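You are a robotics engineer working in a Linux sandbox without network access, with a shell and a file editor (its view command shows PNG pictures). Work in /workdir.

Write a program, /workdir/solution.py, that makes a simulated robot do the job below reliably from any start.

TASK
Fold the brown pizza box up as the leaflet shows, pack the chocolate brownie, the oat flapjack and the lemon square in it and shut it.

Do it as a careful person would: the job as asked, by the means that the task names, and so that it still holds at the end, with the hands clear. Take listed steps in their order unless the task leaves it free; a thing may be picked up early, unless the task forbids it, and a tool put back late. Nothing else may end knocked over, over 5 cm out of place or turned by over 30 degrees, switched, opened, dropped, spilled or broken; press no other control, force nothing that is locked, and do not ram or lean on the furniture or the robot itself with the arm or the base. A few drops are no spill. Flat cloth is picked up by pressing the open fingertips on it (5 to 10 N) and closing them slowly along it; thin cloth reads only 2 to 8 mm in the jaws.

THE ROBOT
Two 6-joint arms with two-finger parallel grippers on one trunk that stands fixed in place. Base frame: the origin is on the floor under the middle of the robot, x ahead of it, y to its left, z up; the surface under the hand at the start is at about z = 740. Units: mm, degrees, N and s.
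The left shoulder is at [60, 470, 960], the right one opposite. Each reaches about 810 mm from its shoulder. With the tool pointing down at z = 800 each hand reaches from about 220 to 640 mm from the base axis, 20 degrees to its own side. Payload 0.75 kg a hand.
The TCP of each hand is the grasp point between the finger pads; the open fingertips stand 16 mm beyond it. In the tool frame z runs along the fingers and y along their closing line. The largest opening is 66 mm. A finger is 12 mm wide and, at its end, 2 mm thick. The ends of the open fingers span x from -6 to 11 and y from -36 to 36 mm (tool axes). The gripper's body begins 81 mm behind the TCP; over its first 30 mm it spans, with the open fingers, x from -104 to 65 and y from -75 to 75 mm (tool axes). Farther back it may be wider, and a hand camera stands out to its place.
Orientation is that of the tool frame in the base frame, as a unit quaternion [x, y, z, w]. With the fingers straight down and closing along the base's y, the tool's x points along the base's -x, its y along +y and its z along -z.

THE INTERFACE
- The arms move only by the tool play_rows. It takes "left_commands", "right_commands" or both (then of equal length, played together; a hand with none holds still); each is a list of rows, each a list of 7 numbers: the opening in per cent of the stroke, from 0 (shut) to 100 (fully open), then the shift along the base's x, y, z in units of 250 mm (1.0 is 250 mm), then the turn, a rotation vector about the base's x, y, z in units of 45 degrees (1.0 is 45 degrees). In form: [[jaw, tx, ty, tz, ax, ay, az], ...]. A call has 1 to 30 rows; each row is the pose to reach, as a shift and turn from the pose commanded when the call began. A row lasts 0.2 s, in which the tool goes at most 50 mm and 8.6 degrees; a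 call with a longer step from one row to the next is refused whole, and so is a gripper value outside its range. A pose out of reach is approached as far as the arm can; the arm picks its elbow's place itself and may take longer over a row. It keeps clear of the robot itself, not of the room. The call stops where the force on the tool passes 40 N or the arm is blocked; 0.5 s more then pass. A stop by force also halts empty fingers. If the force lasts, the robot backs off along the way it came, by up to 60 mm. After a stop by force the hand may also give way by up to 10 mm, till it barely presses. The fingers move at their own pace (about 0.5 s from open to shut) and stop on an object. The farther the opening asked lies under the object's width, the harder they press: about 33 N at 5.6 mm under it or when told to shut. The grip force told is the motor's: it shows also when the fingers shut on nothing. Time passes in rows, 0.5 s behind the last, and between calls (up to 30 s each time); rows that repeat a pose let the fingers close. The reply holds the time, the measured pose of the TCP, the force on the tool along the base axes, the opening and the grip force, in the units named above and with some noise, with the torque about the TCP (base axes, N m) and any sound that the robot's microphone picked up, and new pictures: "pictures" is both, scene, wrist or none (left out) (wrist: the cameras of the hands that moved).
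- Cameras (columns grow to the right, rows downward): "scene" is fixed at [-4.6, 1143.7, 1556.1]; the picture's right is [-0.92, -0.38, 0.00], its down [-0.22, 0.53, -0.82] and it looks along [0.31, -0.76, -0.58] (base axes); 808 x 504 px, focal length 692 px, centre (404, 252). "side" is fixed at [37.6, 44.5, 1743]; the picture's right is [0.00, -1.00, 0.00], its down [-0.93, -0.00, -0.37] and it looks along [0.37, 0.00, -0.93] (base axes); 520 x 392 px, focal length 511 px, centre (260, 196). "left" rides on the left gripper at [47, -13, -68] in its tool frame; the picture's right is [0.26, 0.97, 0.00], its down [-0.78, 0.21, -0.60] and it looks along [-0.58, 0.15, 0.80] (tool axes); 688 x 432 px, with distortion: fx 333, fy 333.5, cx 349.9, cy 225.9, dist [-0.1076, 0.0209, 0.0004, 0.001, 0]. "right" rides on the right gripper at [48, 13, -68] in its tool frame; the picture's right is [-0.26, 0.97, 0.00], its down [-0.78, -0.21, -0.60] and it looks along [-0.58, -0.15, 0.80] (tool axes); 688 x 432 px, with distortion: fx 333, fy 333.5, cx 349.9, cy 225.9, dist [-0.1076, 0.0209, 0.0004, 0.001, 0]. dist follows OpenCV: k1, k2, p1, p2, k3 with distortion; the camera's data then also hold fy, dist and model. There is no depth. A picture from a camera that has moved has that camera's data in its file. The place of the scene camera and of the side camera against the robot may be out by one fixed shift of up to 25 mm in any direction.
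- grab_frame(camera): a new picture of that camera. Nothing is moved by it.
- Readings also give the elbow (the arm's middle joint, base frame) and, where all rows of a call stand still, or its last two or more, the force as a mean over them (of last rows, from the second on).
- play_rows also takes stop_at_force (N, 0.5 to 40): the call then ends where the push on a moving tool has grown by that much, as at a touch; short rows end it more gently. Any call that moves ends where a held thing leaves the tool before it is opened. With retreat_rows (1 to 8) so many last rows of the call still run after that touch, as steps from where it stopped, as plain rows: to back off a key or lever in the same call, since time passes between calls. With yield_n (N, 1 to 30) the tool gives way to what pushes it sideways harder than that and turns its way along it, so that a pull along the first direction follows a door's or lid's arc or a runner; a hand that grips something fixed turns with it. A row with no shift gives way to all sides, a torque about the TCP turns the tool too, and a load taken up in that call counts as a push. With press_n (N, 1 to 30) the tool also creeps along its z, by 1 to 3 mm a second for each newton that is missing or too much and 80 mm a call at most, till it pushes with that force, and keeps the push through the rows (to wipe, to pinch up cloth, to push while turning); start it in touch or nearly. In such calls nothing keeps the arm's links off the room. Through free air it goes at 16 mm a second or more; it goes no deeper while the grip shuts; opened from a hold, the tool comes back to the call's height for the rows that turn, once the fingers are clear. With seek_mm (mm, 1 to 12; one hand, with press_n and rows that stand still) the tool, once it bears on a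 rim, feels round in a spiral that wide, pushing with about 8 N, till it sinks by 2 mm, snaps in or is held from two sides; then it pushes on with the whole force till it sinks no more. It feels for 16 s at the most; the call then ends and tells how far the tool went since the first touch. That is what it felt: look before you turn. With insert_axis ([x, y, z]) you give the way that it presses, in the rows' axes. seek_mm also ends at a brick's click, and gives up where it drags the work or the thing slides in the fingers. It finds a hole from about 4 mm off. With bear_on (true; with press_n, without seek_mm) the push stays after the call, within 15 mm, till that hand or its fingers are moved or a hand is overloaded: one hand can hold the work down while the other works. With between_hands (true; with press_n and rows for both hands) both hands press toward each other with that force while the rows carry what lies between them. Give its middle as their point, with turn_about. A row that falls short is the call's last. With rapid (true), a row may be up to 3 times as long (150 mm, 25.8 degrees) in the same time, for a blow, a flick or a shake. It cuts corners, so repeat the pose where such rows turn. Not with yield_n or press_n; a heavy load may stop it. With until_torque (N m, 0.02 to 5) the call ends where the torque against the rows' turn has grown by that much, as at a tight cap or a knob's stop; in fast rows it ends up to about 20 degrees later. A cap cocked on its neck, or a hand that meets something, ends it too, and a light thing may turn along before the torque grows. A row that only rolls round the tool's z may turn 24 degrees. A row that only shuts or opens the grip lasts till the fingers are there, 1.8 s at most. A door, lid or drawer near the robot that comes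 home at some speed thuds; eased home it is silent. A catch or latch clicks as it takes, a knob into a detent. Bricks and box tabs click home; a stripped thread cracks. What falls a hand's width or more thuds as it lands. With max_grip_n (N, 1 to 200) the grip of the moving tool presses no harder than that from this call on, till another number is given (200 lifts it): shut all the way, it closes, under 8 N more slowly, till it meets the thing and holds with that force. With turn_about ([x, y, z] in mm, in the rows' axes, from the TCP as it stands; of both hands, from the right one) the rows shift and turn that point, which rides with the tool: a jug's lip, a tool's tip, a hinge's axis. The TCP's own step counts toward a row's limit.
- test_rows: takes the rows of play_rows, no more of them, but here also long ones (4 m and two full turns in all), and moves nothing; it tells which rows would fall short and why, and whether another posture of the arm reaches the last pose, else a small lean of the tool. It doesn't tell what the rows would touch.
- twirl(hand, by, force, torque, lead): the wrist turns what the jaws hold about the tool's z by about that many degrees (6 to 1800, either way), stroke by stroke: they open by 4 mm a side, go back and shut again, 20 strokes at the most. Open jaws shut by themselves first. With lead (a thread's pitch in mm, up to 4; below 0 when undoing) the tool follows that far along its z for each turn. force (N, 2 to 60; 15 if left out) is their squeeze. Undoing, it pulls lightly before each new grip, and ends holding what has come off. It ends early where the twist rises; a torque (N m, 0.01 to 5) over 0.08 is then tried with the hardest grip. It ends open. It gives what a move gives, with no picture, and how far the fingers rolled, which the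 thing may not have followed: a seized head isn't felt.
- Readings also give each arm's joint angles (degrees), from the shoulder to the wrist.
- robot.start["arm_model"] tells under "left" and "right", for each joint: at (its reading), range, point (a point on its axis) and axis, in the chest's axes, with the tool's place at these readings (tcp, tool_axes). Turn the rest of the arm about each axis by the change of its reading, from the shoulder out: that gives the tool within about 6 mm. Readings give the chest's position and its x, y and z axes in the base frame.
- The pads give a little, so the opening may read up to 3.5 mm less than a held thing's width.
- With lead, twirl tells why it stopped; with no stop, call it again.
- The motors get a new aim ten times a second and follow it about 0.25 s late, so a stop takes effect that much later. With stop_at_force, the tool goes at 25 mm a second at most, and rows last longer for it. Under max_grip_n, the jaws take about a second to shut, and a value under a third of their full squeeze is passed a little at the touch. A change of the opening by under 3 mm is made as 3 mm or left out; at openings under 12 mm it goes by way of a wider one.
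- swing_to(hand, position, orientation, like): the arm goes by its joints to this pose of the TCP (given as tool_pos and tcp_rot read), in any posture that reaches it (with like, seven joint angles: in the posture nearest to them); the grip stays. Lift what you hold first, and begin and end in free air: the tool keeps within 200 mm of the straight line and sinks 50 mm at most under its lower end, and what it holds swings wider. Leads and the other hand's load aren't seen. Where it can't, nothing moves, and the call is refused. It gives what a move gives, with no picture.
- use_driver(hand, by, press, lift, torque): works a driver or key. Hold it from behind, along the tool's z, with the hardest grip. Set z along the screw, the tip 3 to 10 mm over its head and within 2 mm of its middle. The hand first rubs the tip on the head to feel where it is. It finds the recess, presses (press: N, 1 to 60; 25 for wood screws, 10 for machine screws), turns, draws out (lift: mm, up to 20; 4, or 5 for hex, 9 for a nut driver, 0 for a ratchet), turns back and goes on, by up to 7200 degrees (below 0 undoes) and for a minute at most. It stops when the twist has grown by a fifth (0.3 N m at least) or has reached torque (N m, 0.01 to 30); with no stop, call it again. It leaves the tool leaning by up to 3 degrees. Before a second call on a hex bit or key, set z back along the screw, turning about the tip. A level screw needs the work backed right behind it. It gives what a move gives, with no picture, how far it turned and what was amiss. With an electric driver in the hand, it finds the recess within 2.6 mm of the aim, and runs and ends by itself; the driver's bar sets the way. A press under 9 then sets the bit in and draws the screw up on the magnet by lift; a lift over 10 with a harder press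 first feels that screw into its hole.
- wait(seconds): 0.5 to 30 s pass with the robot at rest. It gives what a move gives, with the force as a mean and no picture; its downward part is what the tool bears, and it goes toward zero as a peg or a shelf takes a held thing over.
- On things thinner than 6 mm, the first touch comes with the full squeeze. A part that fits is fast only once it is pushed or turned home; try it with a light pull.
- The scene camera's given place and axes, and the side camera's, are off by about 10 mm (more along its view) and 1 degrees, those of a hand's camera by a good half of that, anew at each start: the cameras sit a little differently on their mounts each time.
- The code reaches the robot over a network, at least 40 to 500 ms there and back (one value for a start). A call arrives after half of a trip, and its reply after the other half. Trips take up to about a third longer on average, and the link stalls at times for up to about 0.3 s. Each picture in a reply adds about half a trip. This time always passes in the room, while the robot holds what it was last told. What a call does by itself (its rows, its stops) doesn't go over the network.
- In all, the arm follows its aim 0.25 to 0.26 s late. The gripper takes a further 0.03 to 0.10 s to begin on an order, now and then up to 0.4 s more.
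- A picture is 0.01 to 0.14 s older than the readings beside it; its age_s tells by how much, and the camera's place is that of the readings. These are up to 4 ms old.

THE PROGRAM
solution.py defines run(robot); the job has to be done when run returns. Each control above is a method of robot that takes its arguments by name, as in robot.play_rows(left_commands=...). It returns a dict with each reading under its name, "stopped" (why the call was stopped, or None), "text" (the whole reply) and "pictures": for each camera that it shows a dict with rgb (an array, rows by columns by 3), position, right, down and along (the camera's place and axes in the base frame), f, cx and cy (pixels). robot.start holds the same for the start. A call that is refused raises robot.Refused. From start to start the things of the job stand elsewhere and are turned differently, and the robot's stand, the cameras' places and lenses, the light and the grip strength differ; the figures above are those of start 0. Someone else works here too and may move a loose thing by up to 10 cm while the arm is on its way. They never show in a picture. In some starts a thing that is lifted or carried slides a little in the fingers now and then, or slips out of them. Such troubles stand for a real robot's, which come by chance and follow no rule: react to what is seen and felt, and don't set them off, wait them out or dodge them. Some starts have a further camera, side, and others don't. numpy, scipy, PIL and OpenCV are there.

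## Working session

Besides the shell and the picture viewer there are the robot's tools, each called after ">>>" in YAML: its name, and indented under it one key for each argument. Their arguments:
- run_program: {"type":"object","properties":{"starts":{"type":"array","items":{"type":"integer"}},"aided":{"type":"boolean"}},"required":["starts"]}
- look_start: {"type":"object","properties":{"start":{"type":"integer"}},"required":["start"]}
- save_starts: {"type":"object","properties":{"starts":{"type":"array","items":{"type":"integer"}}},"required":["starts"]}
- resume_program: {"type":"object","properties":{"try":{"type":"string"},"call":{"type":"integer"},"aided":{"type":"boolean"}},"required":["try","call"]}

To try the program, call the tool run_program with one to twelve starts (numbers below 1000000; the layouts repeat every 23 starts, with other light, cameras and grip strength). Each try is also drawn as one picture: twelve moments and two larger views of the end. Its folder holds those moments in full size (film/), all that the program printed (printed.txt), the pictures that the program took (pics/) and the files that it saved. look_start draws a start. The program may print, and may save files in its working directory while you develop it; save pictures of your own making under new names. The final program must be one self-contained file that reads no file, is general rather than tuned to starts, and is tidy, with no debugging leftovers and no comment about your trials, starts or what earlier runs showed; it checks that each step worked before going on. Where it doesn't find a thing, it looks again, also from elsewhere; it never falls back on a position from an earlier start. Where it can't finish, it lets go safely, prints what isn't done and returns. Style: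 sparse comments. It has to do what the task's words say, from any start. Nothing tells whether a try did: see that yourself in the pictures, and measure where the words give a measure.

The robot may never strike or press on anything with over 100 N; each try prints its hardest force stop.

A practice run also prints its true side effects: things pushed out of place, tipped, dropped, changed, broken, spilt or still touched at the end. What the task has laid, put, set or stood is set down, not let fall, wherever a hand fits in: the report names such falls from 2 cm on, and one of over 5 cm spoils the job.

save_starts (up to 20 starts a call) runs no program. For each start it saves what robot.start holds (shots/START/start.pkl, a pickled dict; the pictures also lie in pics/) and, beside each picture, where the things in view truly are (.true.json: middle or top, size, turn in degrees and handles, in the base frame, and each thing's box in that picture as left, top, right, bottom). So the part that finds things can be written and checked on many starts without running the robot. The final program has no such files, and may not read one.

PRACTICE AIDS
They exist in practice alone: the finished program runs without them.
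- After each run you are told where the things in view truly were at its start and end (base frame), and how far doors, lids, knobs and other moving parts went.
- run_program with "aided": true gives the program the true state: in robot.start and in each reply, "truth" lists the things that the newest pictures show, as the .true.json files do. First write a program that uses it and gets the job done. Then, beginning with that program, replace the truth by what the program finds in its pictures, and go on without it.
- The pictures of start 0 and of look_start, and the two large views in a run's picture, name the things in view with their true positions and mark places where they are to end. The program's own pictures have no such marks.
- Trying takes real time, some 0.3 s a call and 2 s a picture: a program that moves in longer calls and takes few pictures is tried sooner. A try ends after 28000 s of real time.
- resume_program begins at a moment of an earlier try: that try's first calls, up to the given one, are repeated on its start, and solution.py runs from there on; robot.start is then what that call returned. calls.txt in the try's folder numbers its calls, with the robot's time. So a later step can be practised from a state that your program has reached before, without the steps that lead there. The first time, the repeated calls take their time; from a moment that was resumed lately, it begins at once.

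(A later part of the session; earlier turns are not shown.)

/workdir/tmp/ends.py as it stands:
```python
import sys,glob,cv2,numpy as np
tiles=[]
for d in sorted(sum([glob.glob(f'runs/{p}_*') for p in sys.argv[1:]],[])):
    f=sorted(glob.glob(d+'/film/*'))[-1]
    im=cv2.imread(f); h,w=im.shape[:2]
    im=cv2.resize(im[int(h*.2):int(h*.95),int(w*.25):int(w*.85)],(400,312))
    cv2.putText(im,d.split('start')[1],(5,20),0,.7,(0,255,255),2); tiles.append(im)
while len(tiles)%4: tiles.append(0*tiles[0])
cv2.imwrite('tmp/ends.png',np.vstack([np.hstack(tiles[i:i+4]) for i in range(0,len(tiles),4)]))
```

View /workdir/tmp/ends.png

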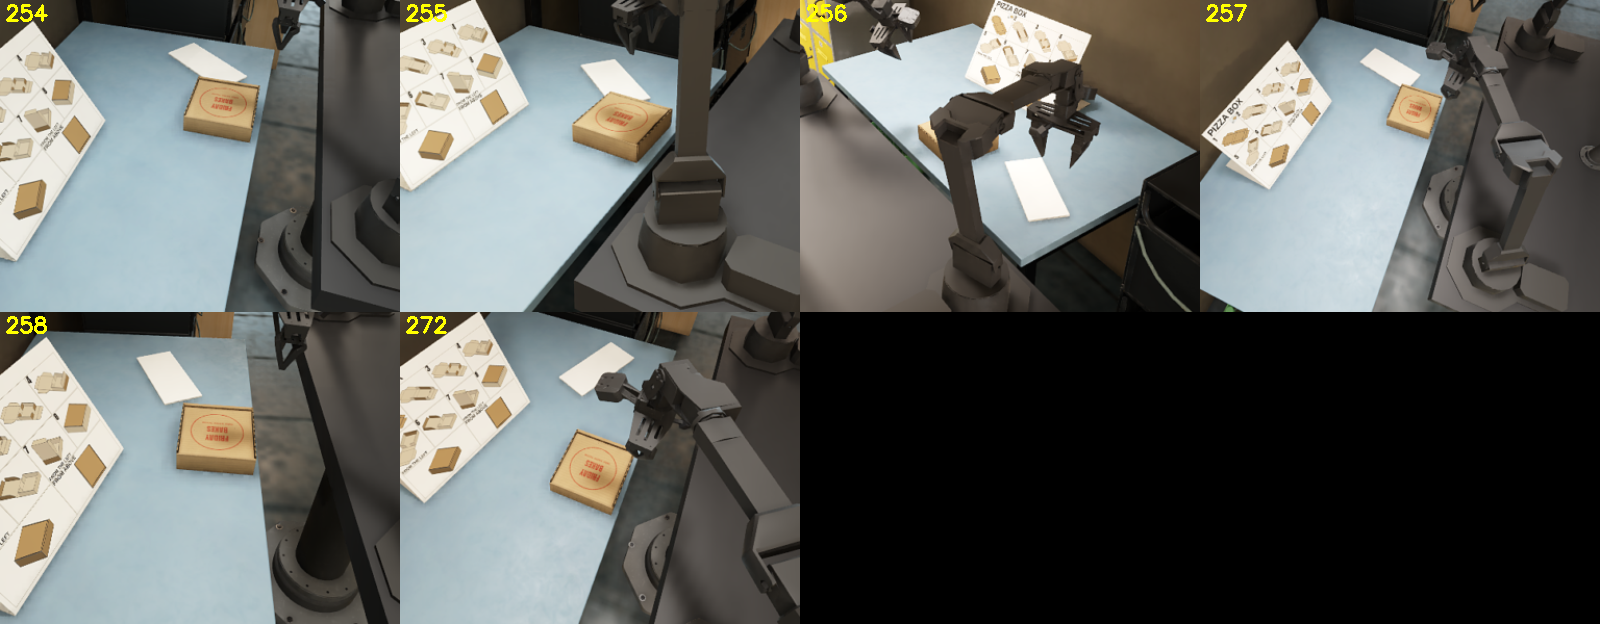

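>>> run_program:
  starts: [259,260,261,262,263,264]

```text
start 259: the program ran to its end; ended at 2373 s after 900 calls; force stops 1, the hardest at 40 N; side effects: none; picture: runs/136_start259/film.png
truly, at the start (base frame, mm): brown pizza box middle [495.0, 247.0, 741.0], turned 20.0 degrees; chocolate brownie middle [468.0, -50.0, 758.0], turned -115.0 degrees; brown pizza box inside top [495.0, 249.0, 743.0], turned 20.0 degrees; oat flapjack middle [537.0, -91.0, 757.0], turned -125.0 degrees; lemon square middle [605.0, -132.0, 757.0], turned -118.0 degrees; brown pizza box left side middle [394.0, 210.0, 741.0], turned to 0.0 degrees (shut 90.0, open 0.0); brown pizza box left front ear middle [433.0, 102.0, 741.0], turned to -0.0 degrees (shut 90.0, open 0.0); brown pizza box left back ear middle [355.0, 316.0, 741.0], turned to 0.0 degrees (shut 90.0, open 0.0); brown pizza box front wall middle [534.0, 141.0, 741.0], turned to -0.0 degrees (shut 90.0, open 0.0); brown pizza box wall top middle [543.0, 115.0, 741.0], turned to -0.0 degrees (shut 90.0, open 0.0); brown pizza box inner wall middle [553.0, 90.0, 741.0], turned to 0.0 degrees (shut 90.0, open 0.0); brown pizza box back wall middle [457.0, 354.0, 741.0], turned to -0.0 degrees (shut 90.0, open 0.0); brown pizza box left lid wing middle [326.0, 425.0, 741.0], turned to 0.0 degrees (shut 90.0, open 0.0); brown pizza box right side middle [597.0, 284.0, 741.0], turned to 0.0 degrees (shut 90.0, open 0.0); white serving board middle [537.0, -91.0, 744.0], turned -121.0 degrees; brown pizza box right front ear middle [636.0, 176.0, 741.0], turned to -0.0 degrees (shut 90.0, open 0.0)
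truly, at the end (base frame, mm): brown pizza box middle [406.0, 117.0, 741.0], turned 0.0 degrees; chocolate brownie middle [427.0, 165.0, 753.0], turned -30.0 degrees; brown pizza box inside top [406.0, 119.0, 743.0], turned 0.0 degrees; oat flapjack middle [371.0, 100.0, 752.0], turned -81.0 degrees; lemon square middle [442.0, 86.0, 752.0], turned -89.0 degrees; brown pizza box left lid wing middle [327.0, 120.0, 769.0], turned to 93.2 degrees (shut 90.0, open 0.0); brown pizza box lid middle [406.0, 123.0, 788.0], turned to 92.3 degrees (shut 90.0, open 0.0); brown pizza box left side middle [321.0, 116.0, 766.0], turned to 89.3 degrees (shut 90.0, open 0.0); brown pizza box left back ear middle [348.0, 202.0, 766.0], turned to 90.3 degrees (shut 90.0, open 0.0); brown pizza box wall top middle [406.0, 31.0, 790.0], turned to 90.2 degrees (shut 90.0, open 0.0); brown pizza box back wall middle [405.0, 207.0, 766.0], turned to 88.9 degrees (shut 90.0, open 0.0); brown pizza box left front ear middle [351.0, 31.0, 766.0], turned to 89.6 degrees (shut 90.0, open 0.0); brown pizza box lid flap middle [406.0, 39.0, 766.0], turned to 87.7 degrees (shut 90.0, open 0.0); brown pizza box inner wall middle [406.0, 35.0, 766.0], turned to 88.9 degrees (shut 90.0, open 0.0); brown pizza box front wall middle [406.0, 28.0, 766.0], turned to 89.4 degrees (shut 90.0, open 0.0); brown pizza box right back ear middle [463.0, 203.0, 766.0], turned to 89.5 degrees (shut 90.0, open 0.0)
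truly, parts that move: brown pizza box left side turns from 90 (shut) to 0 (open) degrees: 0 at the start, 0 to 146.3 on the way, 89.3 at the end; brown pizza box left front ear turns from 90 (shut) to 0 (open) degrees: -0 at the start, -23.9 to 155.5 on the way, 89.6 at the end; brown pizza box left back ear turns from 90 (shut) to 0 (open) degrees: 0 at the start, -24.3 to 156.5 on the way, 90.3 at the end; brown pizza box front wall turns from 90 (shut) to 0 (open) degrees: -0 at the start, -1.8 to 90.5 on the way, 89.4 at the end; brown pizza box wall top turns from 90 (shut) to 0 (open) degrees: -0 at the start, -0.3 to 97.4 on the way, 90.2 at the end; brown pizza box inner wall turns from 90 (shut) to 0 (open) degrees: 0 at the start, 0 to 109.1 on the way, 88.9 at the end; brown pizza box back wall turns from 90 (shut) to 0 (open) degrees: -0 at the start, -0.9 to 90.5 on the way, 88.9 at the end; brown pizza box left lid wing turns from 90 (shut) to 0 (open) degrees: 0 at the start, 0 to 158 on the way, 93.2 at the end
the left hand was stopped: stopped in row 5 (left hand): the held thing left the tool; the commanded pose is now the measured one; trying again
The box is folded, packed and shut.

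start 260: the program ran to its end; ended at 2206 s after 901 calls; force stops 2, the hardest at 40 N; side effects: none; picture: runs/136_start260/film.png
truly, at the start (base frame, mm): brown pizza box middle [518.0, 335.0, 741.0], turned -17.0 degrees; chocolate brownie middle [519.0, -2.0, 758.0], turned 121.0 degrees; brown pizza box inside top [518.0, 337.0, 743.0], turned -17.0 degrees; oat flapjack middle [446.0, -35.0, 757.0], turned 111.0 degrees; lemon square middle [373.0, -69.0, 757.0], turned 118.0 degrees; brown pizza box left front ear middle [381.0, 257.0, 741.0], turned to -0.0 degrees (shut 90.0, open 0.0); brown pizza box left side middle [414.0, 367.0, 741.0], turned to 0.0 degrees (shut 90.0, open 0.0); brown pizza box wall top middle [476.0, 201.0, 741.0], turned to -0.0 degrees (shut 90.0, open 0.0); brown pizza box front wall middle [484.0, 227.0, 741.0], turned to -0.0 degrees (shut 90.0, open 0.0); brown pizza box inner wall middle [468.0, 175.0, 741.0], turned to 0.0 degrees (shut 90.0, open 0.0); white serving board middle [446.0, -35.0, 744.0], turned 115.0 degrees; brown pizza box left back ear middle [448.0, 475.0, 741.0], turned to 0.0 degrees (shut 90.0, open 0.0); brown pizza box right front ear middle [587.0, 194.0, 741.0], turned to -0.0 degrees (shut 90.0, open 0.0); brown pizza box right side middle [621.0, 304.0, 741.0], turned to 0.0 degrees (shut 90.0, open 0.0); brown pizza box back wall middle [551.0, 444.0, 741.0], turned to -0.0 degrees (shut 90.0, open 0.0)
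truly, at the end (base frame, mm): brown pizza box middle [387.0, 136.0, 741.0], turned 0.0 degrees; chocolate brownie middle [346.0, 120.0, 753.0], turned 88.0 degrees; brown pizza box inside top [387.0, 138.0, 743.0], turned 0.0 degrees; oat flapjack middle [419.0, 125.0, 752.0], turned 97.0 degrees; lemon square middle [368.0, 181.0, 752.0], turned -133.0 degrees; brown pizza box lid middle [387.0, 143.0, 789.0], turned to 93.1 degrees (shut 90.0, open 0.0); brown pizza box left lid wing middle [309.0, 140.0, 770.0], turned to 95.3 degrees (shut 90.0, open 0.0); brown pizza box left side middle [302.0, 136.0, 766.0], turned to 89.6 degrees (shut 90.0, open 0.0); brown pizza box left back ear middle [329.0, 222.0, 766.0], turned to 89.4 degrees (shut 90.0, open 0.0); brown pizza box back wall middle [387.0, 226.0, 766.0], turned to 87.4 degrees (shut 90.0, open 0.0); brown pizza box wall top middle [386.0, 50.0, 789.0], turned to 90.9 degrees (shut 90.0, open 0.0); brown pizza box left front ear middle [332.0, 50.0, 766.0], turned to 89.6 degrees (shut 90.0, open 0.0); brown pizza box lid flap middle [386.0, 58.0, 768.0], turned to 86.6 degrees (shut 90.0, open 0.0); brown pizza box inner wall middle [386.0, 54.0, 766.0], turned to 88.2 degrees (shut 90.0, open 0.0); brown pizza box right back ear middle [444.0, 222.0, 766.0], turned to 89.4 degrees (shut 90.0, open 0.0); brown pizza box front wall middle [386.0, 46.0, 766.0], turned to 89.4 degrees (shut 90.0, open 0.0)
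truly, parts that move: brown pizza box left front ear turns from 90 (shut) to 0 (open) degrees: -0 at the start, -26.4 to 155.8 on the way, 89.6 at the end; brown pizza box left side turns from 90 (shut) to 0 (open) degrees: 0 at the start, 0 to 147.1 on the way, 89.6 at the end; brown pizza box wall top turns from 90 (shut) to 0 (open) degrees: -0 at the start, -0.4 to 96.1 on the way, 90.9 at the end; brown pizza box front wall turns from 90 (shut) to 0 (open) degrees: -0 at the start, -3.4 to 90.5 on the way, 89.4 at the end; brown pizza box inner wall turns from 90 (shut) to 0 (open) degrees: 0 at the start, -0.1 to 108.4 on the way, 88.2 at the end; brown pizza box left back ear turns from 90 (shut) to 0 (open) degrees: 0 at the start, -26.8 to 156.3 on the way, 89.4 at the end; brown pizza box right front ear turns from 90 (shut) to 0 (open) degrees: -0 at the start, -18.3 to 152.7 on the way, 89.6 at the end; brown pizza box right side turns from 90 (shut) to 0 (open) degrees: 0 at the start, 0 to 144.3 on the way, 89.3 at the end
The box is folded, packed and shut.

start 261: the program ran to its end; ended at 2162 s after 821 calls; force stops 1, the hardest at 40 N; side effects: none; picture: runs/136_start261/film.png
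truly, at the start (base frame, mm): brown pizza box middle [377.0, 170.0, 741.0], turned -36.0 degrees; chocolate brownie middle [462.0, -56.0, 758.0], turned -153.0 degrees; brown pizza box inside top [378.0, 171.0, 743.0], turned -36.0 degrees; oat flapjack middle [491.0, -131.0, 757.0], turned -163.0 degrees; lemon square middle [520.0, -205.0, 757.0], turned -156.0 degrees; brown pizza box front wall middle [311.0, 78.0, 741.0], turned to -0.0 degrees (shut 90.0, open 0.0); brown pizza box wall top middle [294.0, 56.0, 741.0], turned to -0.0 degrees (shut 90.0, open 0.0); brown pizza box inner wall middle [279.0, 34.0, 741.0], turned to 0.0 degrees (shut 90.0, open 0.0); brown pizza box right front ear middle [397.0, 13.0, 741.0], turned to -0.0 degrees (shut 90.0, open 0.0); brown pizza box left front ear middle [222.0, 140.0, 741.0], turned to -0.0 degrees (shut 90.0, open 0.0); brown pizza box right side middle [465.0, 106.0, 741.0], turned to 0.0 degrees (shut 90.0, open 0.0); brown pizza box left side middle [290.0, 233.0, 741.0], turned to 0.0 degrees (shut 90.0, open 0.0); white serving board middle [491.0, -131.0, 744.0], turned -159.0 degrees; brown pizza box back wall middle [444.0, 261.0, 741.0], turned to -0.0 degrees (shut 90.0, open 0.0); brown pizza box right back ear middle [531.0, 197.0, 741.0], turned to 0.0 degrees (shut 90.0, open 0.0); brown pizza box left back ear middle [356.0, 324.0, 741.0], turned to 0.0 degrees (shut 90.0, open 0.0)
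truly, at the end (base frame, mm): brown pizza box middle [402.0, 103.0, 741.0], turned 0.0 degrees; chocolate brownie middle [381.0, 66.0, 753.0], turned -177.0 degrees; brown pizza box inside top [402.0, 104.0, 743.0], turned 0.0 degrees; oat flapjack middle [433.0, 126.0, 752.0], turned -119.0 degrees; lemon square middle [362.0, 148.0, 752.0], turned -83.0 degrees; brown pizza box lid middle [402.0, 110.0, 790.0], turned to 92.5 degrees (shut 90.0, open 0.0); brown pizza box left lid wing middle [324.0, 107.0, 771.0], turned to 94.4 degrees (shut 90.0, open 0.0); brown pizza box left side middle [318.0, 103.0, 766.0], turned to 89.6 degrees (shut 90.0, open 0.0); brown pizza box left back ear middle [345.0, 189.0, 766.0], turned to 89.4 degrees (shut 90.0, open 0.0); brown pizza box back wall middle [403.0, 193.0, 766.0], turned to 87.4 degrees (shut 90.0, open 0.0); brown pizza box wall top middle [402.0, 17.0, 790.0], turned to 90.2 degrees (shut 90.0, open 0.0); brown pizza box left front ear middle [347.0, 17.0, 766.0], turned to 89.6 degrees (shut 90.0, open 0.0); brown pizza box lid flap middle [402.0, 25.0, 770.0], turned to 87.1 degrees (shut 90.0, open 0.0); brown pizza box inner wall middle [402.0, 21.0, 766.0], turned to 88.9 degrees (shut 90.0, open 0.0); brown pizza box right back ear middle [460.0, 189.0, 766.0], turned to 89.4 degrees (shut 90.0, open 0.0); brown pizza box front wall middle [402.0, 13.0, 766.0], turned to 89.4 degrees (shut 90.0, open 0.0)
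truly, parts that move: brown pizza box front wall turns from 90 (shut) to 0 (open) degrees: -0 at the start, -2 to 90.6 on the way, 89.4 at the end; brown pizza box wall top turns from 90 (shut) to 0 (open) degrees: -0 at the start, -0.4 to 97.1 on the way, 90.2 at the end; brown pizza box inner wall turns from 90 (shut) to 0 (open) degrees: 0 at the start, 0 to 108.6 on the way, 88.9 at the end; brown pizza box right front ear turns from 90 (shut) to 0 (open) degrees: -0 at the start, -17.4 to 154.2 on the way, 89.6 at the end; brown pizza box left front ear turns from 90 (shut) to 0 (open) degrees: -0 at the start, -26.6 to 155.3 on the way, 89.6 at the end; brown pizza box right side turns from 90 (shut) to 0 (open) degrees: 0 at the start, 0 to 143.9 on the way, 89.3 at the end; brown pizza box left side turns from 90 (shut) to 0 (open) degrees: 0 at the start, 0 to 147.2 on the way, 89.6 at the end; brown pizza box back wall turns from 90 (shut) to 0 (open) degrees: -0 at the start, -0.5 to 90.5 on the way, 87.4 at the end
the right hand was stopped: stopped in row 4 (left hand): the force on the tool passed its limit at 40 N (the readings are from after the stop); the commanded pose is now the measured one; trying again
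The box is folded, packed and shut.

start 262: the program ran to its end; ended at 1831 s after 705 calls; force stops 0; side effects: none; picture: runs/136_start262/film.png
truly, at the start (base frame, mm): brown pizza box middle [468.0, 246.0, 741.0], turned -13.0 degrees; chocolate brownie middle [461.0, -99.0, 758.0], turned -126.0 degrees; brown pizza box inside top [468.0, 248.0, 743.0], turned -13.0 degrees; oat flapjack middle [521.0, -152.0, 757.0], turned -136.0 degrees; lemon square middle [580.0, -206.0, 757.0], turned -129.0 degrees; brown pizza box left front ear middle [337.0, 158.0, 741.0], turned to -0.0 degrees (shut 90.0, open 0.0); brown pizza box left side middle [362.0, 270.0, 741.0], turned to 0.0 degrees (shut 90.0, open 0.0); brown pizza box front wall middle [443.0, 136.0, 741.0], turned to -0.0 degrees (shut 90.0, open 0.0); brown pizza box wall top middle [437.0, 109.0, 741.0], turned to -0.0 degrees (shut 90.0, open 0.0); brown pizza box inner wall middle [431.0, 83.0, 741.0], turned to 0.0 degrees (shut 90.0, open 0.0); brown pizza box right front ear middle [548.0, 110.0, 741.0], turned to -0.0 degrees (shut 90.0, open 0.0); brown pizza box left back ear middle [388.0, 380.0, 741.0], turned to 0.0 degrees (shut 90.0, open 0.0); brown pizza box right side middle [573.0, 222.0, 741.0], turned to 0.0 degrees (shut 90.0, open 0.0); brown pizza box back wall middle [493.0, 357.0, 741.0], turned to -0.0 degrees (shut 90.0, open 0.0); white serving board middle [521.0, -152.0, 744.0], turned -132.0 degrees
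truly, at the end (base frame, mm): brown pizza box middle [376.0, 64.0, 741.0], turned 0.0 degrees; chocolate brownie middle [356.0, 28.0, 753.0], turned 175.0 degrees; brown pizza box inside top [376.0, 65.0, 743.0], turned 0.0 degrees; oat flapjack middle [342.0, 100.0, 752.0], turned -93.0 degrees; lemon square middle [412.0, 87.0, 752.0], turned -98.0 degrees; brown pizza box lid middle [376.0, 70.0, 788.0], turned to 92.6 degrees (shut 90.0, open 0.0); brown pizza box left lid wing middle [299.0, 67.0, 770.0], turned to 96.5 degrees (shut 90.0, open 0.0); brown pizza box left back ear middle [319.0, 149.0, 766.0], turned to 90.3 degrees (shut 90.0, open 0.0); brown pizza box left side middle [292.0, 64.0, 766.0], turned to 89.4 degrees (shut 90.0, open 0.0); brown pizza box back wall middle [377.0, 154.0, 766.0], turned to 88.1 degrees (shut 90.0, open 0.0); brown pizza box wall top middle [376.0, -22.0, 790.0], turned to 90.5 degrees (shut 90.0, open 0.0); brown pizza box right back ear middle [434.0, 150.0, 766.0], turned to 89.4 degrees (shut 90.0, open 0.0); brown pizza box left front ear middle [321.0, -22.0, 766.0], turned to 89.6 degrees (shut 90.0, open 0.0); brown pizza box lid flap middle [376.0, -14.0, 768.0], turned to 87.2 degrees (shut 90.0, open 0.0); brown pizza box right lid wing middle [453.0, 67.0, 770.0], turned to 97.9 degrees (shut 90.0, open 0.0); brown pizza box inner wall middle [376.0, -19.0, 766.0], turned to 88.6 degrees (shut 90.0, open 0.0)
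truly, parts that move: brown pizza box left front ear turns from 90 (shut) to 0 (open) degrees: -0 at the start, -17.5 to 155.9 on the way, 89.6 at the end; brown pizza box left side turns from 90 (shut) to 0 (open) degrees: 0 at the start, 0 to 145.4 on the way, 89.4 at the end; brown pizza box front wall turns from 90 (shut) to 0 (open) degrees: -0 at the start, -1.8 to 90.6 on the way, 89.4 at the end; brown pizza box wall top turns from 90 (shut) to 0 (open) degrees: -0 at the start, -0.3 to 97.4 on the way, 90.5 at the end; brown pizza box inner wall turns from 90 (shut) to 0 (open) degrees: 0 at the start, 0 to 107.9 on the way, 88.6 at the end; brown pizza box right front ear turns from 90 (shut) to 0 (open) degrees: -0 at the start, -19.4 to 151.6 on the way, 89.6 at the end; brown pizza box left back ear turns from 90 (shut) to 0 (open) degrees: 0 at the start, -17.5 to 155.8 on the way, 90.3 at the end; brown pizza box right side turns from 90 (shut) to 0 (open) degrees: 0 at the start, 0 to 144.7 on the way, 89.3 at the end
The box is folded, packed and shut.

start 263: the program ran to its end; ended at 2347 s after 876 calls; force stops 0; side effects: none; picture: runs/136_start263/film.png
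truly, at the start (base frame, mm): brown pizza box middle [382.0, 184.0, 741.0], turned -19.0 degrees; chocolate brownie middle [324.0, -297.0, 758.0], turned -24.0 degrees; brown pizza box inside top [383.0, 186.0, 743.0], turned -19.0 degrees; oat flapjack middle [364.0, -227.0, 757.0], turned -34.0 degrees; lemon square middle [403.0, -158.0, 757.0], turned -27.0 degrees; brown pizza box front wall middle [345.0, 77.0, 741.0], turned to -0.0 degrees (shut 90.0, open 0.0); brown pizza box wall top middle [336.0, 52.0, 741.0], turned to -0.0 degrees (shut 90.0, open 0.0); brown pizza box inner wall middle [328.0, 26.0, 741.0], turned to 0.0 degrees (shut 90.0, open 0.0); brown pizza box left front ear middle [243.0, 111.0, 741.0], turned to -0.0 degrees (shut 90.0, open 0.0); brown pizza box left side middle [280.0, 220.0, 741.0], turned to 0.0 degrees (shut 90.0, open 0.0); brown pizza box right front ear middle [447.0, 41.0, 741.0], turned to -0.0 degrees (shut 90.0, open 0.0); brown pizza box right side middle [485.0, 149.0, 741.0], turned to 0.0 degrees (shut 90.0, open 0.0); brown pizza box back wall middle [419.0, 292.0, 741.0], turned to -0.0 degrees (shut 90.0, open 0.0); white serving board middle [364.0, -227.0, 744.0], turned -30.0 degrees; brown pizza box left back ear middle [317.0, 326.0, 741.0], turned to 0.0 degrees (shut 90.0, open 0.0); brown pizza box right back ear middle [521.0, 256.0, 741.0], turned to 0.0 degrees (shut 90.0, open 0.0)
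truly, at the end (base frame, mm): brown pizza box middle [398.0, 102.0, 741.0], turned -1.0 degrees; chocolate brownie middle [379.0, 63.0, 753.0], turned -3.0 degrees; brown pizza box inside top [398.0, 103.0, 743.0], turned -1.0 degrees; oat flapjack middle [367.0, 138.0, 752.0], turned -57.0 degrees; lemon square middle [437.0, 138.0, 752.0], turned -105.0 degrees; brown pizza box lid middle [398.0, 108.0, 788.0], turned to 93.1 degrees (shut 90.0, open 0.0); brown pizza box left lid wing middle [320.0, 106.0, 769.0], turned to 94.5 degrees (shut 90.0, open 0.0); brown pizza box left side middle [314.0, 103.0, 766.0], turned to 89.9 degrees (shut 90.0, open 0.0); brown pizza box left back ear middle [342.0, 188.0, 765.0], turned to 90.0 degrees (shut 90.0, open 0.0); brown pizza box wall top middle [398.0, 16.0, 790.0], turned to 90.4 degrees (shut 90.0, open 0.0); brown pizza box back wall middle [399.0, 192.0, 766.0], turned to 87.9 degrees (shut 90.0, open 0.0); brown pizza box left front ear middle [343.0, 16.0, 766.0], turned to 89.6 degrees (shut 90.0, open 0.0); brown pizza box lid flap middle [398.0, 24.0, 767.0], turned to 86.7 degrees (shut 90.0, open 0.0); brown pizza box inner wall middle [398.0, 19.0, 766.0], turned to 88.8 degrees (shut 90.0, open 0.0); brown pizza box front wall middle [398.0, 12.0, 766.0], turned to 89.4 degrees (shut 90.0, open 0.0); brown pizza box right back ear middle [457.0, 187.0, 766.0], turned to 89.4 degrees (shut 90.0, open 0.0)
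truly, parts that move: brown pizza box front wall turns from 90 (shut) to 0 (open) degrees: -0 at the start, -1.7 to 90.6 on the way, 89.4 at the end; brown pizza box wall top turns from 90 (shut) to 0 (open) degrees: -0 at the start, -0.3 to 97.1 on the way, 90.4 at the end; brown pizza box inner wall turns from 90 (shut) to 0 (open) degrees: 0 at the start, -0.1 to 100.9 on the way, 88.8 at the end; brown pizza box left front ear turns from 90 (shut) to 0 (open) degrees: -0 at the start, -24.5 to 156.2 on the way, 89.6 at the end; brown pizza box left side turns from 90 (shut) to 0 (open) degrees: 0 at the start, 0 to 146.5 on the way, 89.9 at the end; brown pizza box right front ear turns from 90 (shut) to 0 (open) degrees: -0 at the start, -8.3 to 155.3 on the way, 89.6 at the end; brown pizza box right side turns from 90 (shut) to 0 (open) degrees: 0 at the start, 0 to 140.1 on the way, 89.3 at the end; brown pizza box back wall turns from 90 (shut) to 0 (open) degrees: -0 at the start, -0.6 to 90.5 on the way, 87.9 at the end
The box is folded, packed and shut.

start 264: the program ran to its end; ended at 2115 s after 761 calls; force stops 1, the hardest at 40 N; side effects: none; picture: runs/136_start264/film.png
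truly, at the start (base frame, mm): brown pizza box middle [459.0, 170.0, 741.0], turned 35.0 degrees; chocolate brownie middle [592.0, -168.0, 758.0], turned 67.0 degrees; brown pizza box inside top [458.0, 171.0, 743.0], turned 35.0 degrees; oat flapjack middle [522.0, -130.0, 757.0], turned 57.0 degrees; lemon square middle [452.0, -91.0, 757.0], turned 64.0 degrees; brown pizza box left side middle [371.0, 108.0, 741.0], turned to 0.0 degrees (shut 90.0, open 0.0); brown pizza box left back ear middle [306.0, 200.0, 741.0], turned to 0.0 degrees (shut 90.0, open 0.0); brown pizza box back wall middle [394.0, 263.0, 741.0], turned to -0.0 degrees (shut 90.0, open 0.0); brown pizza box left front ear middle [437.0, 14.0, 741.0], turned to -0.0 degrees (shut 90.0, open 0.0); brown pizza box left lid wing middle [250.0, 297.0, 741.0], turned to 0.0 degrees (shut 90.0, open 0.0); brown pizza box front wall middle [525.0, 77.0, 741.0], turned to -0.0 degrees (shut 90.0, open 0.0); white serving board middle [522.0, -130.0, 744.0], turned 61.0 degrees; brown pizza box lid middle [332.0, 351.0, 741.0], turned to 0.0 degrees (shut 90.0, open 0.0); brown pizza box wall top middle [540.0, 55.0, 741.0], turned to -0.0 degrees (shut 90.0, open 0.0); brown pizza box right side middle [548.0, 232.0, 741.0], turned to 0.0 degrees (shut 90.0, open 0.0); brown pizza box right back ear middle [483.0, 324.0, 741.0], turned to 0.0 degrees (shut 90.0, open 0.0)
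truly, at the end (base frame, mm): brown pizza box middle [367.0, 77.0, 741.0], turned 0.0 degrees; chocolate brownie middle [347.0, 41.0, 753.0], turned 83.0 degrees; brown pizza box inside top [367.0, 79.0, 743.0], turned 0.0 degrees; oat flapjack middle [331.0, 113.0, 752.0], turned 86.0 degrees; lemon square middle [404.0, 102.0, 752.0], turned 79.0 degrees; brown pizza box lid middle [367.0, 85.0, 789.0], turned to 93.0 degrees (shut 90.0, open 0.0); brown pizza box left lid wing middle [289.0, 81.0, 770.0], turned to 94.4 degrees (shut 90.0, open 0.0); brown pizza box left back ear middle [309.0, 163.0, 766.0], turned to 89.9 degrees (shut 90.0, open 0.0); brown pizza box left side middle [282.0, 77.0, 766.0], turned to 89.4 degrees (shut 90.0, open 0.0); brown pizza box back wall middle [367.0, 168.0, 766.0], turned to 87.5 degrees (shut 90.0, open 0.0); brown pizza box wall top middle [367.0, -9.0, 789.0], turned to 91.2 degrees (shut 90.0, open 0.0); brown pizza box right back ear middle [424.0, 163.0, 766.0], turned to 89.7 degrees (shut 90.0, open 0.0); brown pizza box left front ear middle [312.0, -8.0, 766.0], turned to 89.6 degrees (shut 90.0, open 0.0); brown pizza box lid flap middle [367.0, 0.0, 769.0], turned to 86.6 degrees (shut 90.0, open 0.0); brown pizza box right lid wing middle [444.0, 82.0, 770.0], turned to 96.7 degrees (shut 90.0, open 0.0); brown pizza box inner wall middle [367.0, -5.0, 766.0], turned to 88.0 degrees (shut 90.0, open 0.0)
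truly, parts that move: brown pizza box left side turns from 90 (shut) to 0 (open) degrees: 0 at the start, 0 to 143.3 on the way, 89.4 at the end; brown pizza box left back ear turns from 90 (shut) to 0 (open) degrees: 0 at the start, -16.3 to 156 on the way, 89.9 at the end; brown pizza box back wall turns from 90 (shut) to 0 (open) degrees: -0 at the start, -0.7 to 90.5 on the way, 87.5 at the end; brown pizza box left front ear turns from 90 (shut) to 0 (open) degrees: -0 at the start, -15 to 153.1 on the way, 89.6 at the end; brown pizza box left lid wing turns from 90 (shut) to 0 (open) degrees: 0 at the start, 0 to 157.4 on the way, 94.4 at the end; brown pizza box front wall turns from 90 (shut) to 0 (open) degrees: -0 at the start, -3.8 to 90.5 on the way, 89.4 at the end; brown pizza box lid turns from 90 (shut) to 0 (open) degrees: 0 at the start, -1 to 93 on the way, 93 at the end; brown pizza box wall top turns from 90 (shut) to 0 (open) degrees: -0 at the start, -0.3 to 97 on the way, 91.2 at the end
The box is folded, packed and shut.
```

```bash
cd /workdir; md5sum solution.py tmp/solution_v4.py runs/136_start259/solution.py; python3 tmp/ends.py 136; grep -n -i -E "stop|left the|force" runs/136_start259/calls.txt | head; ls runs/136_start259/pics | grep png | tail -64 | tr '\n' ' '; grep -n -E "open\(|pickle|truth|time\.sleep" solution.py
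```

```text
fd78cf77f01a6549ef2cc4d9d7b2e086  solution.py
fd78cf77f01a6549ef2cc4d9d7b2e086  tmp/solution_v4.py
fd78cf77f01a6549ef2cc4d9d7b2e086  runs/136_start259/solution.py
656_left.png 666_left.png 668_left.png 677_left.png 679_left.png 690_left.png 692_left.png 701_left.png 703_left.png 720_left.png 722_left.png 738_left.png 740_left.png 743_right.png 745_right.png 747_right.png 750_right.png 753_right.png 755_right.png 764_left.png 766_left.png 769_right.png 771_right.png 776_left.png 778_left.png 794_left.png 796_left.png 799_right.png 802_right.png 804_right.png 807_right.png 809_right.png 812_right.png 814_right.png 819_left.png 821_left.png 835_left.png 837_left.png 840_left.png 842_left.png 846_right.png 848_right.png 852_right.png 854_right.png 868_left.png 870_left.png 873_left.png 875_left.png 878_right.png 880_right.png 884_right.png 886_right.png 901_left.png 903_left.png 906_left.png 908_left.png 916_left.png 918_left.png 920_left.png 922_left.png 924_left.png 965_left.png 967_left.png 969_left.png 
```

View /workdir/tmp/ends.png

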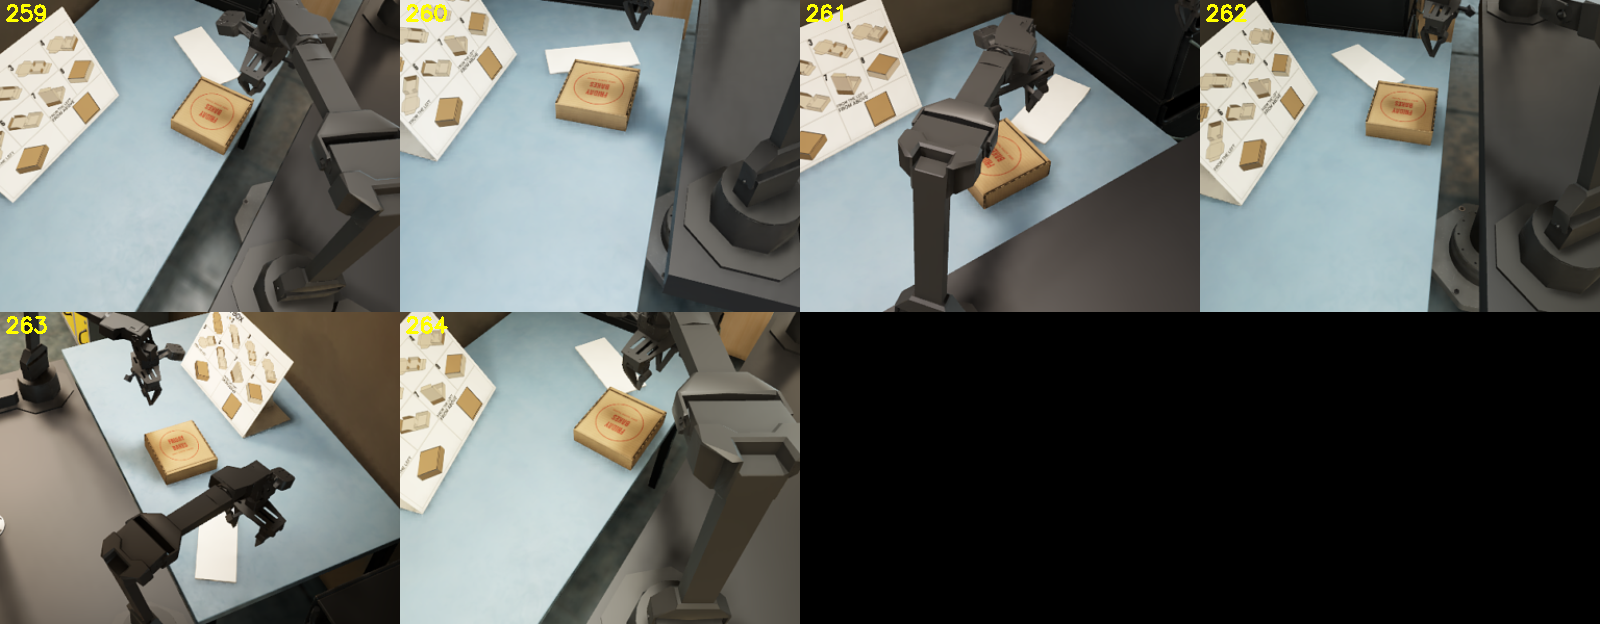

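```bash
cd /workdir; python3 - <<'E'
import cv2,numpy as np
d='runs/136_start259/pics/'
n=['771_right','776_left','778_left','794_left','796_left','799_right']
ims=[cv2.resize(cv2.imread(d+x+'.png'),(516,324)) for x in n]
for i,x in zip(ims,n): cv2.putText(i,x,(5,20),0,.7,(0,255,255),2)
cv2.imwrite('tmp/m.png',np.vstack([np.hstack(ims[i:i+3]) for i in (0,3)]))
E
```

```text
(no output)
```

View /workdir/tmp/m.png

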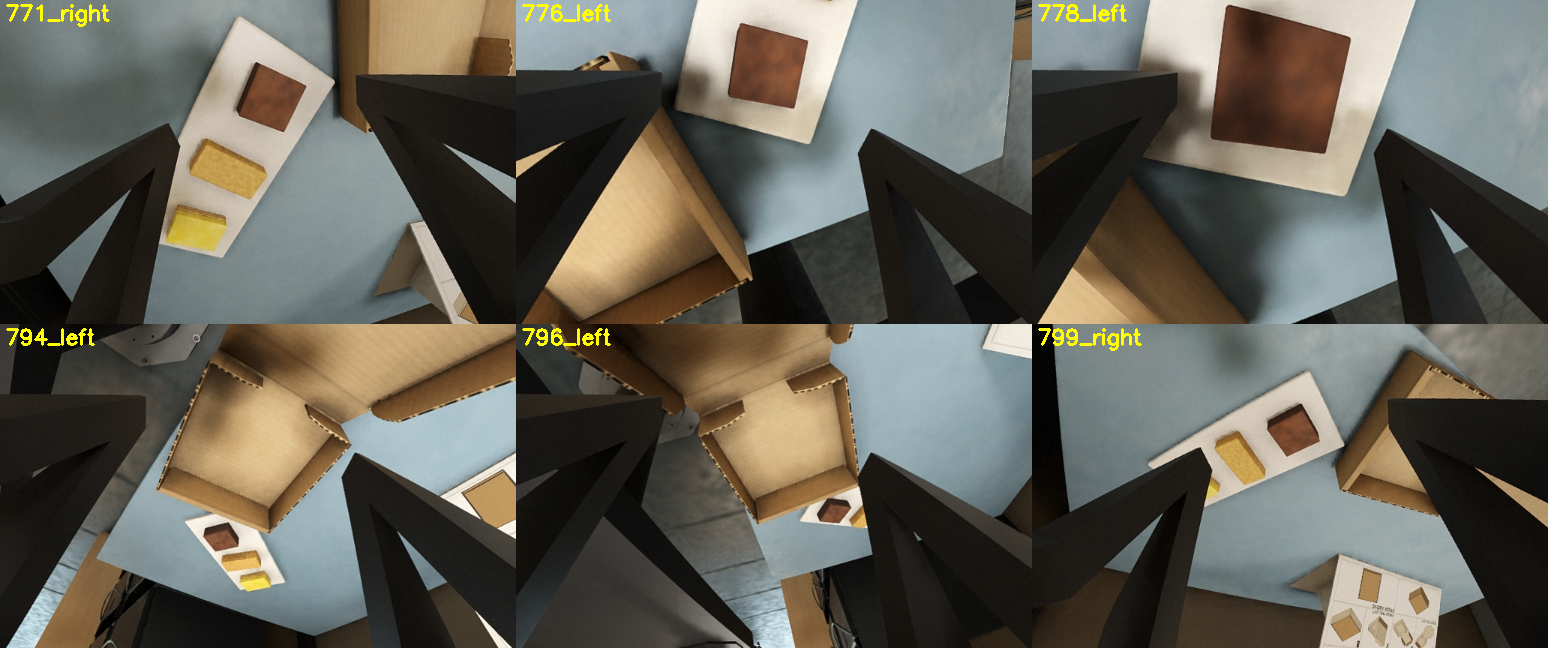

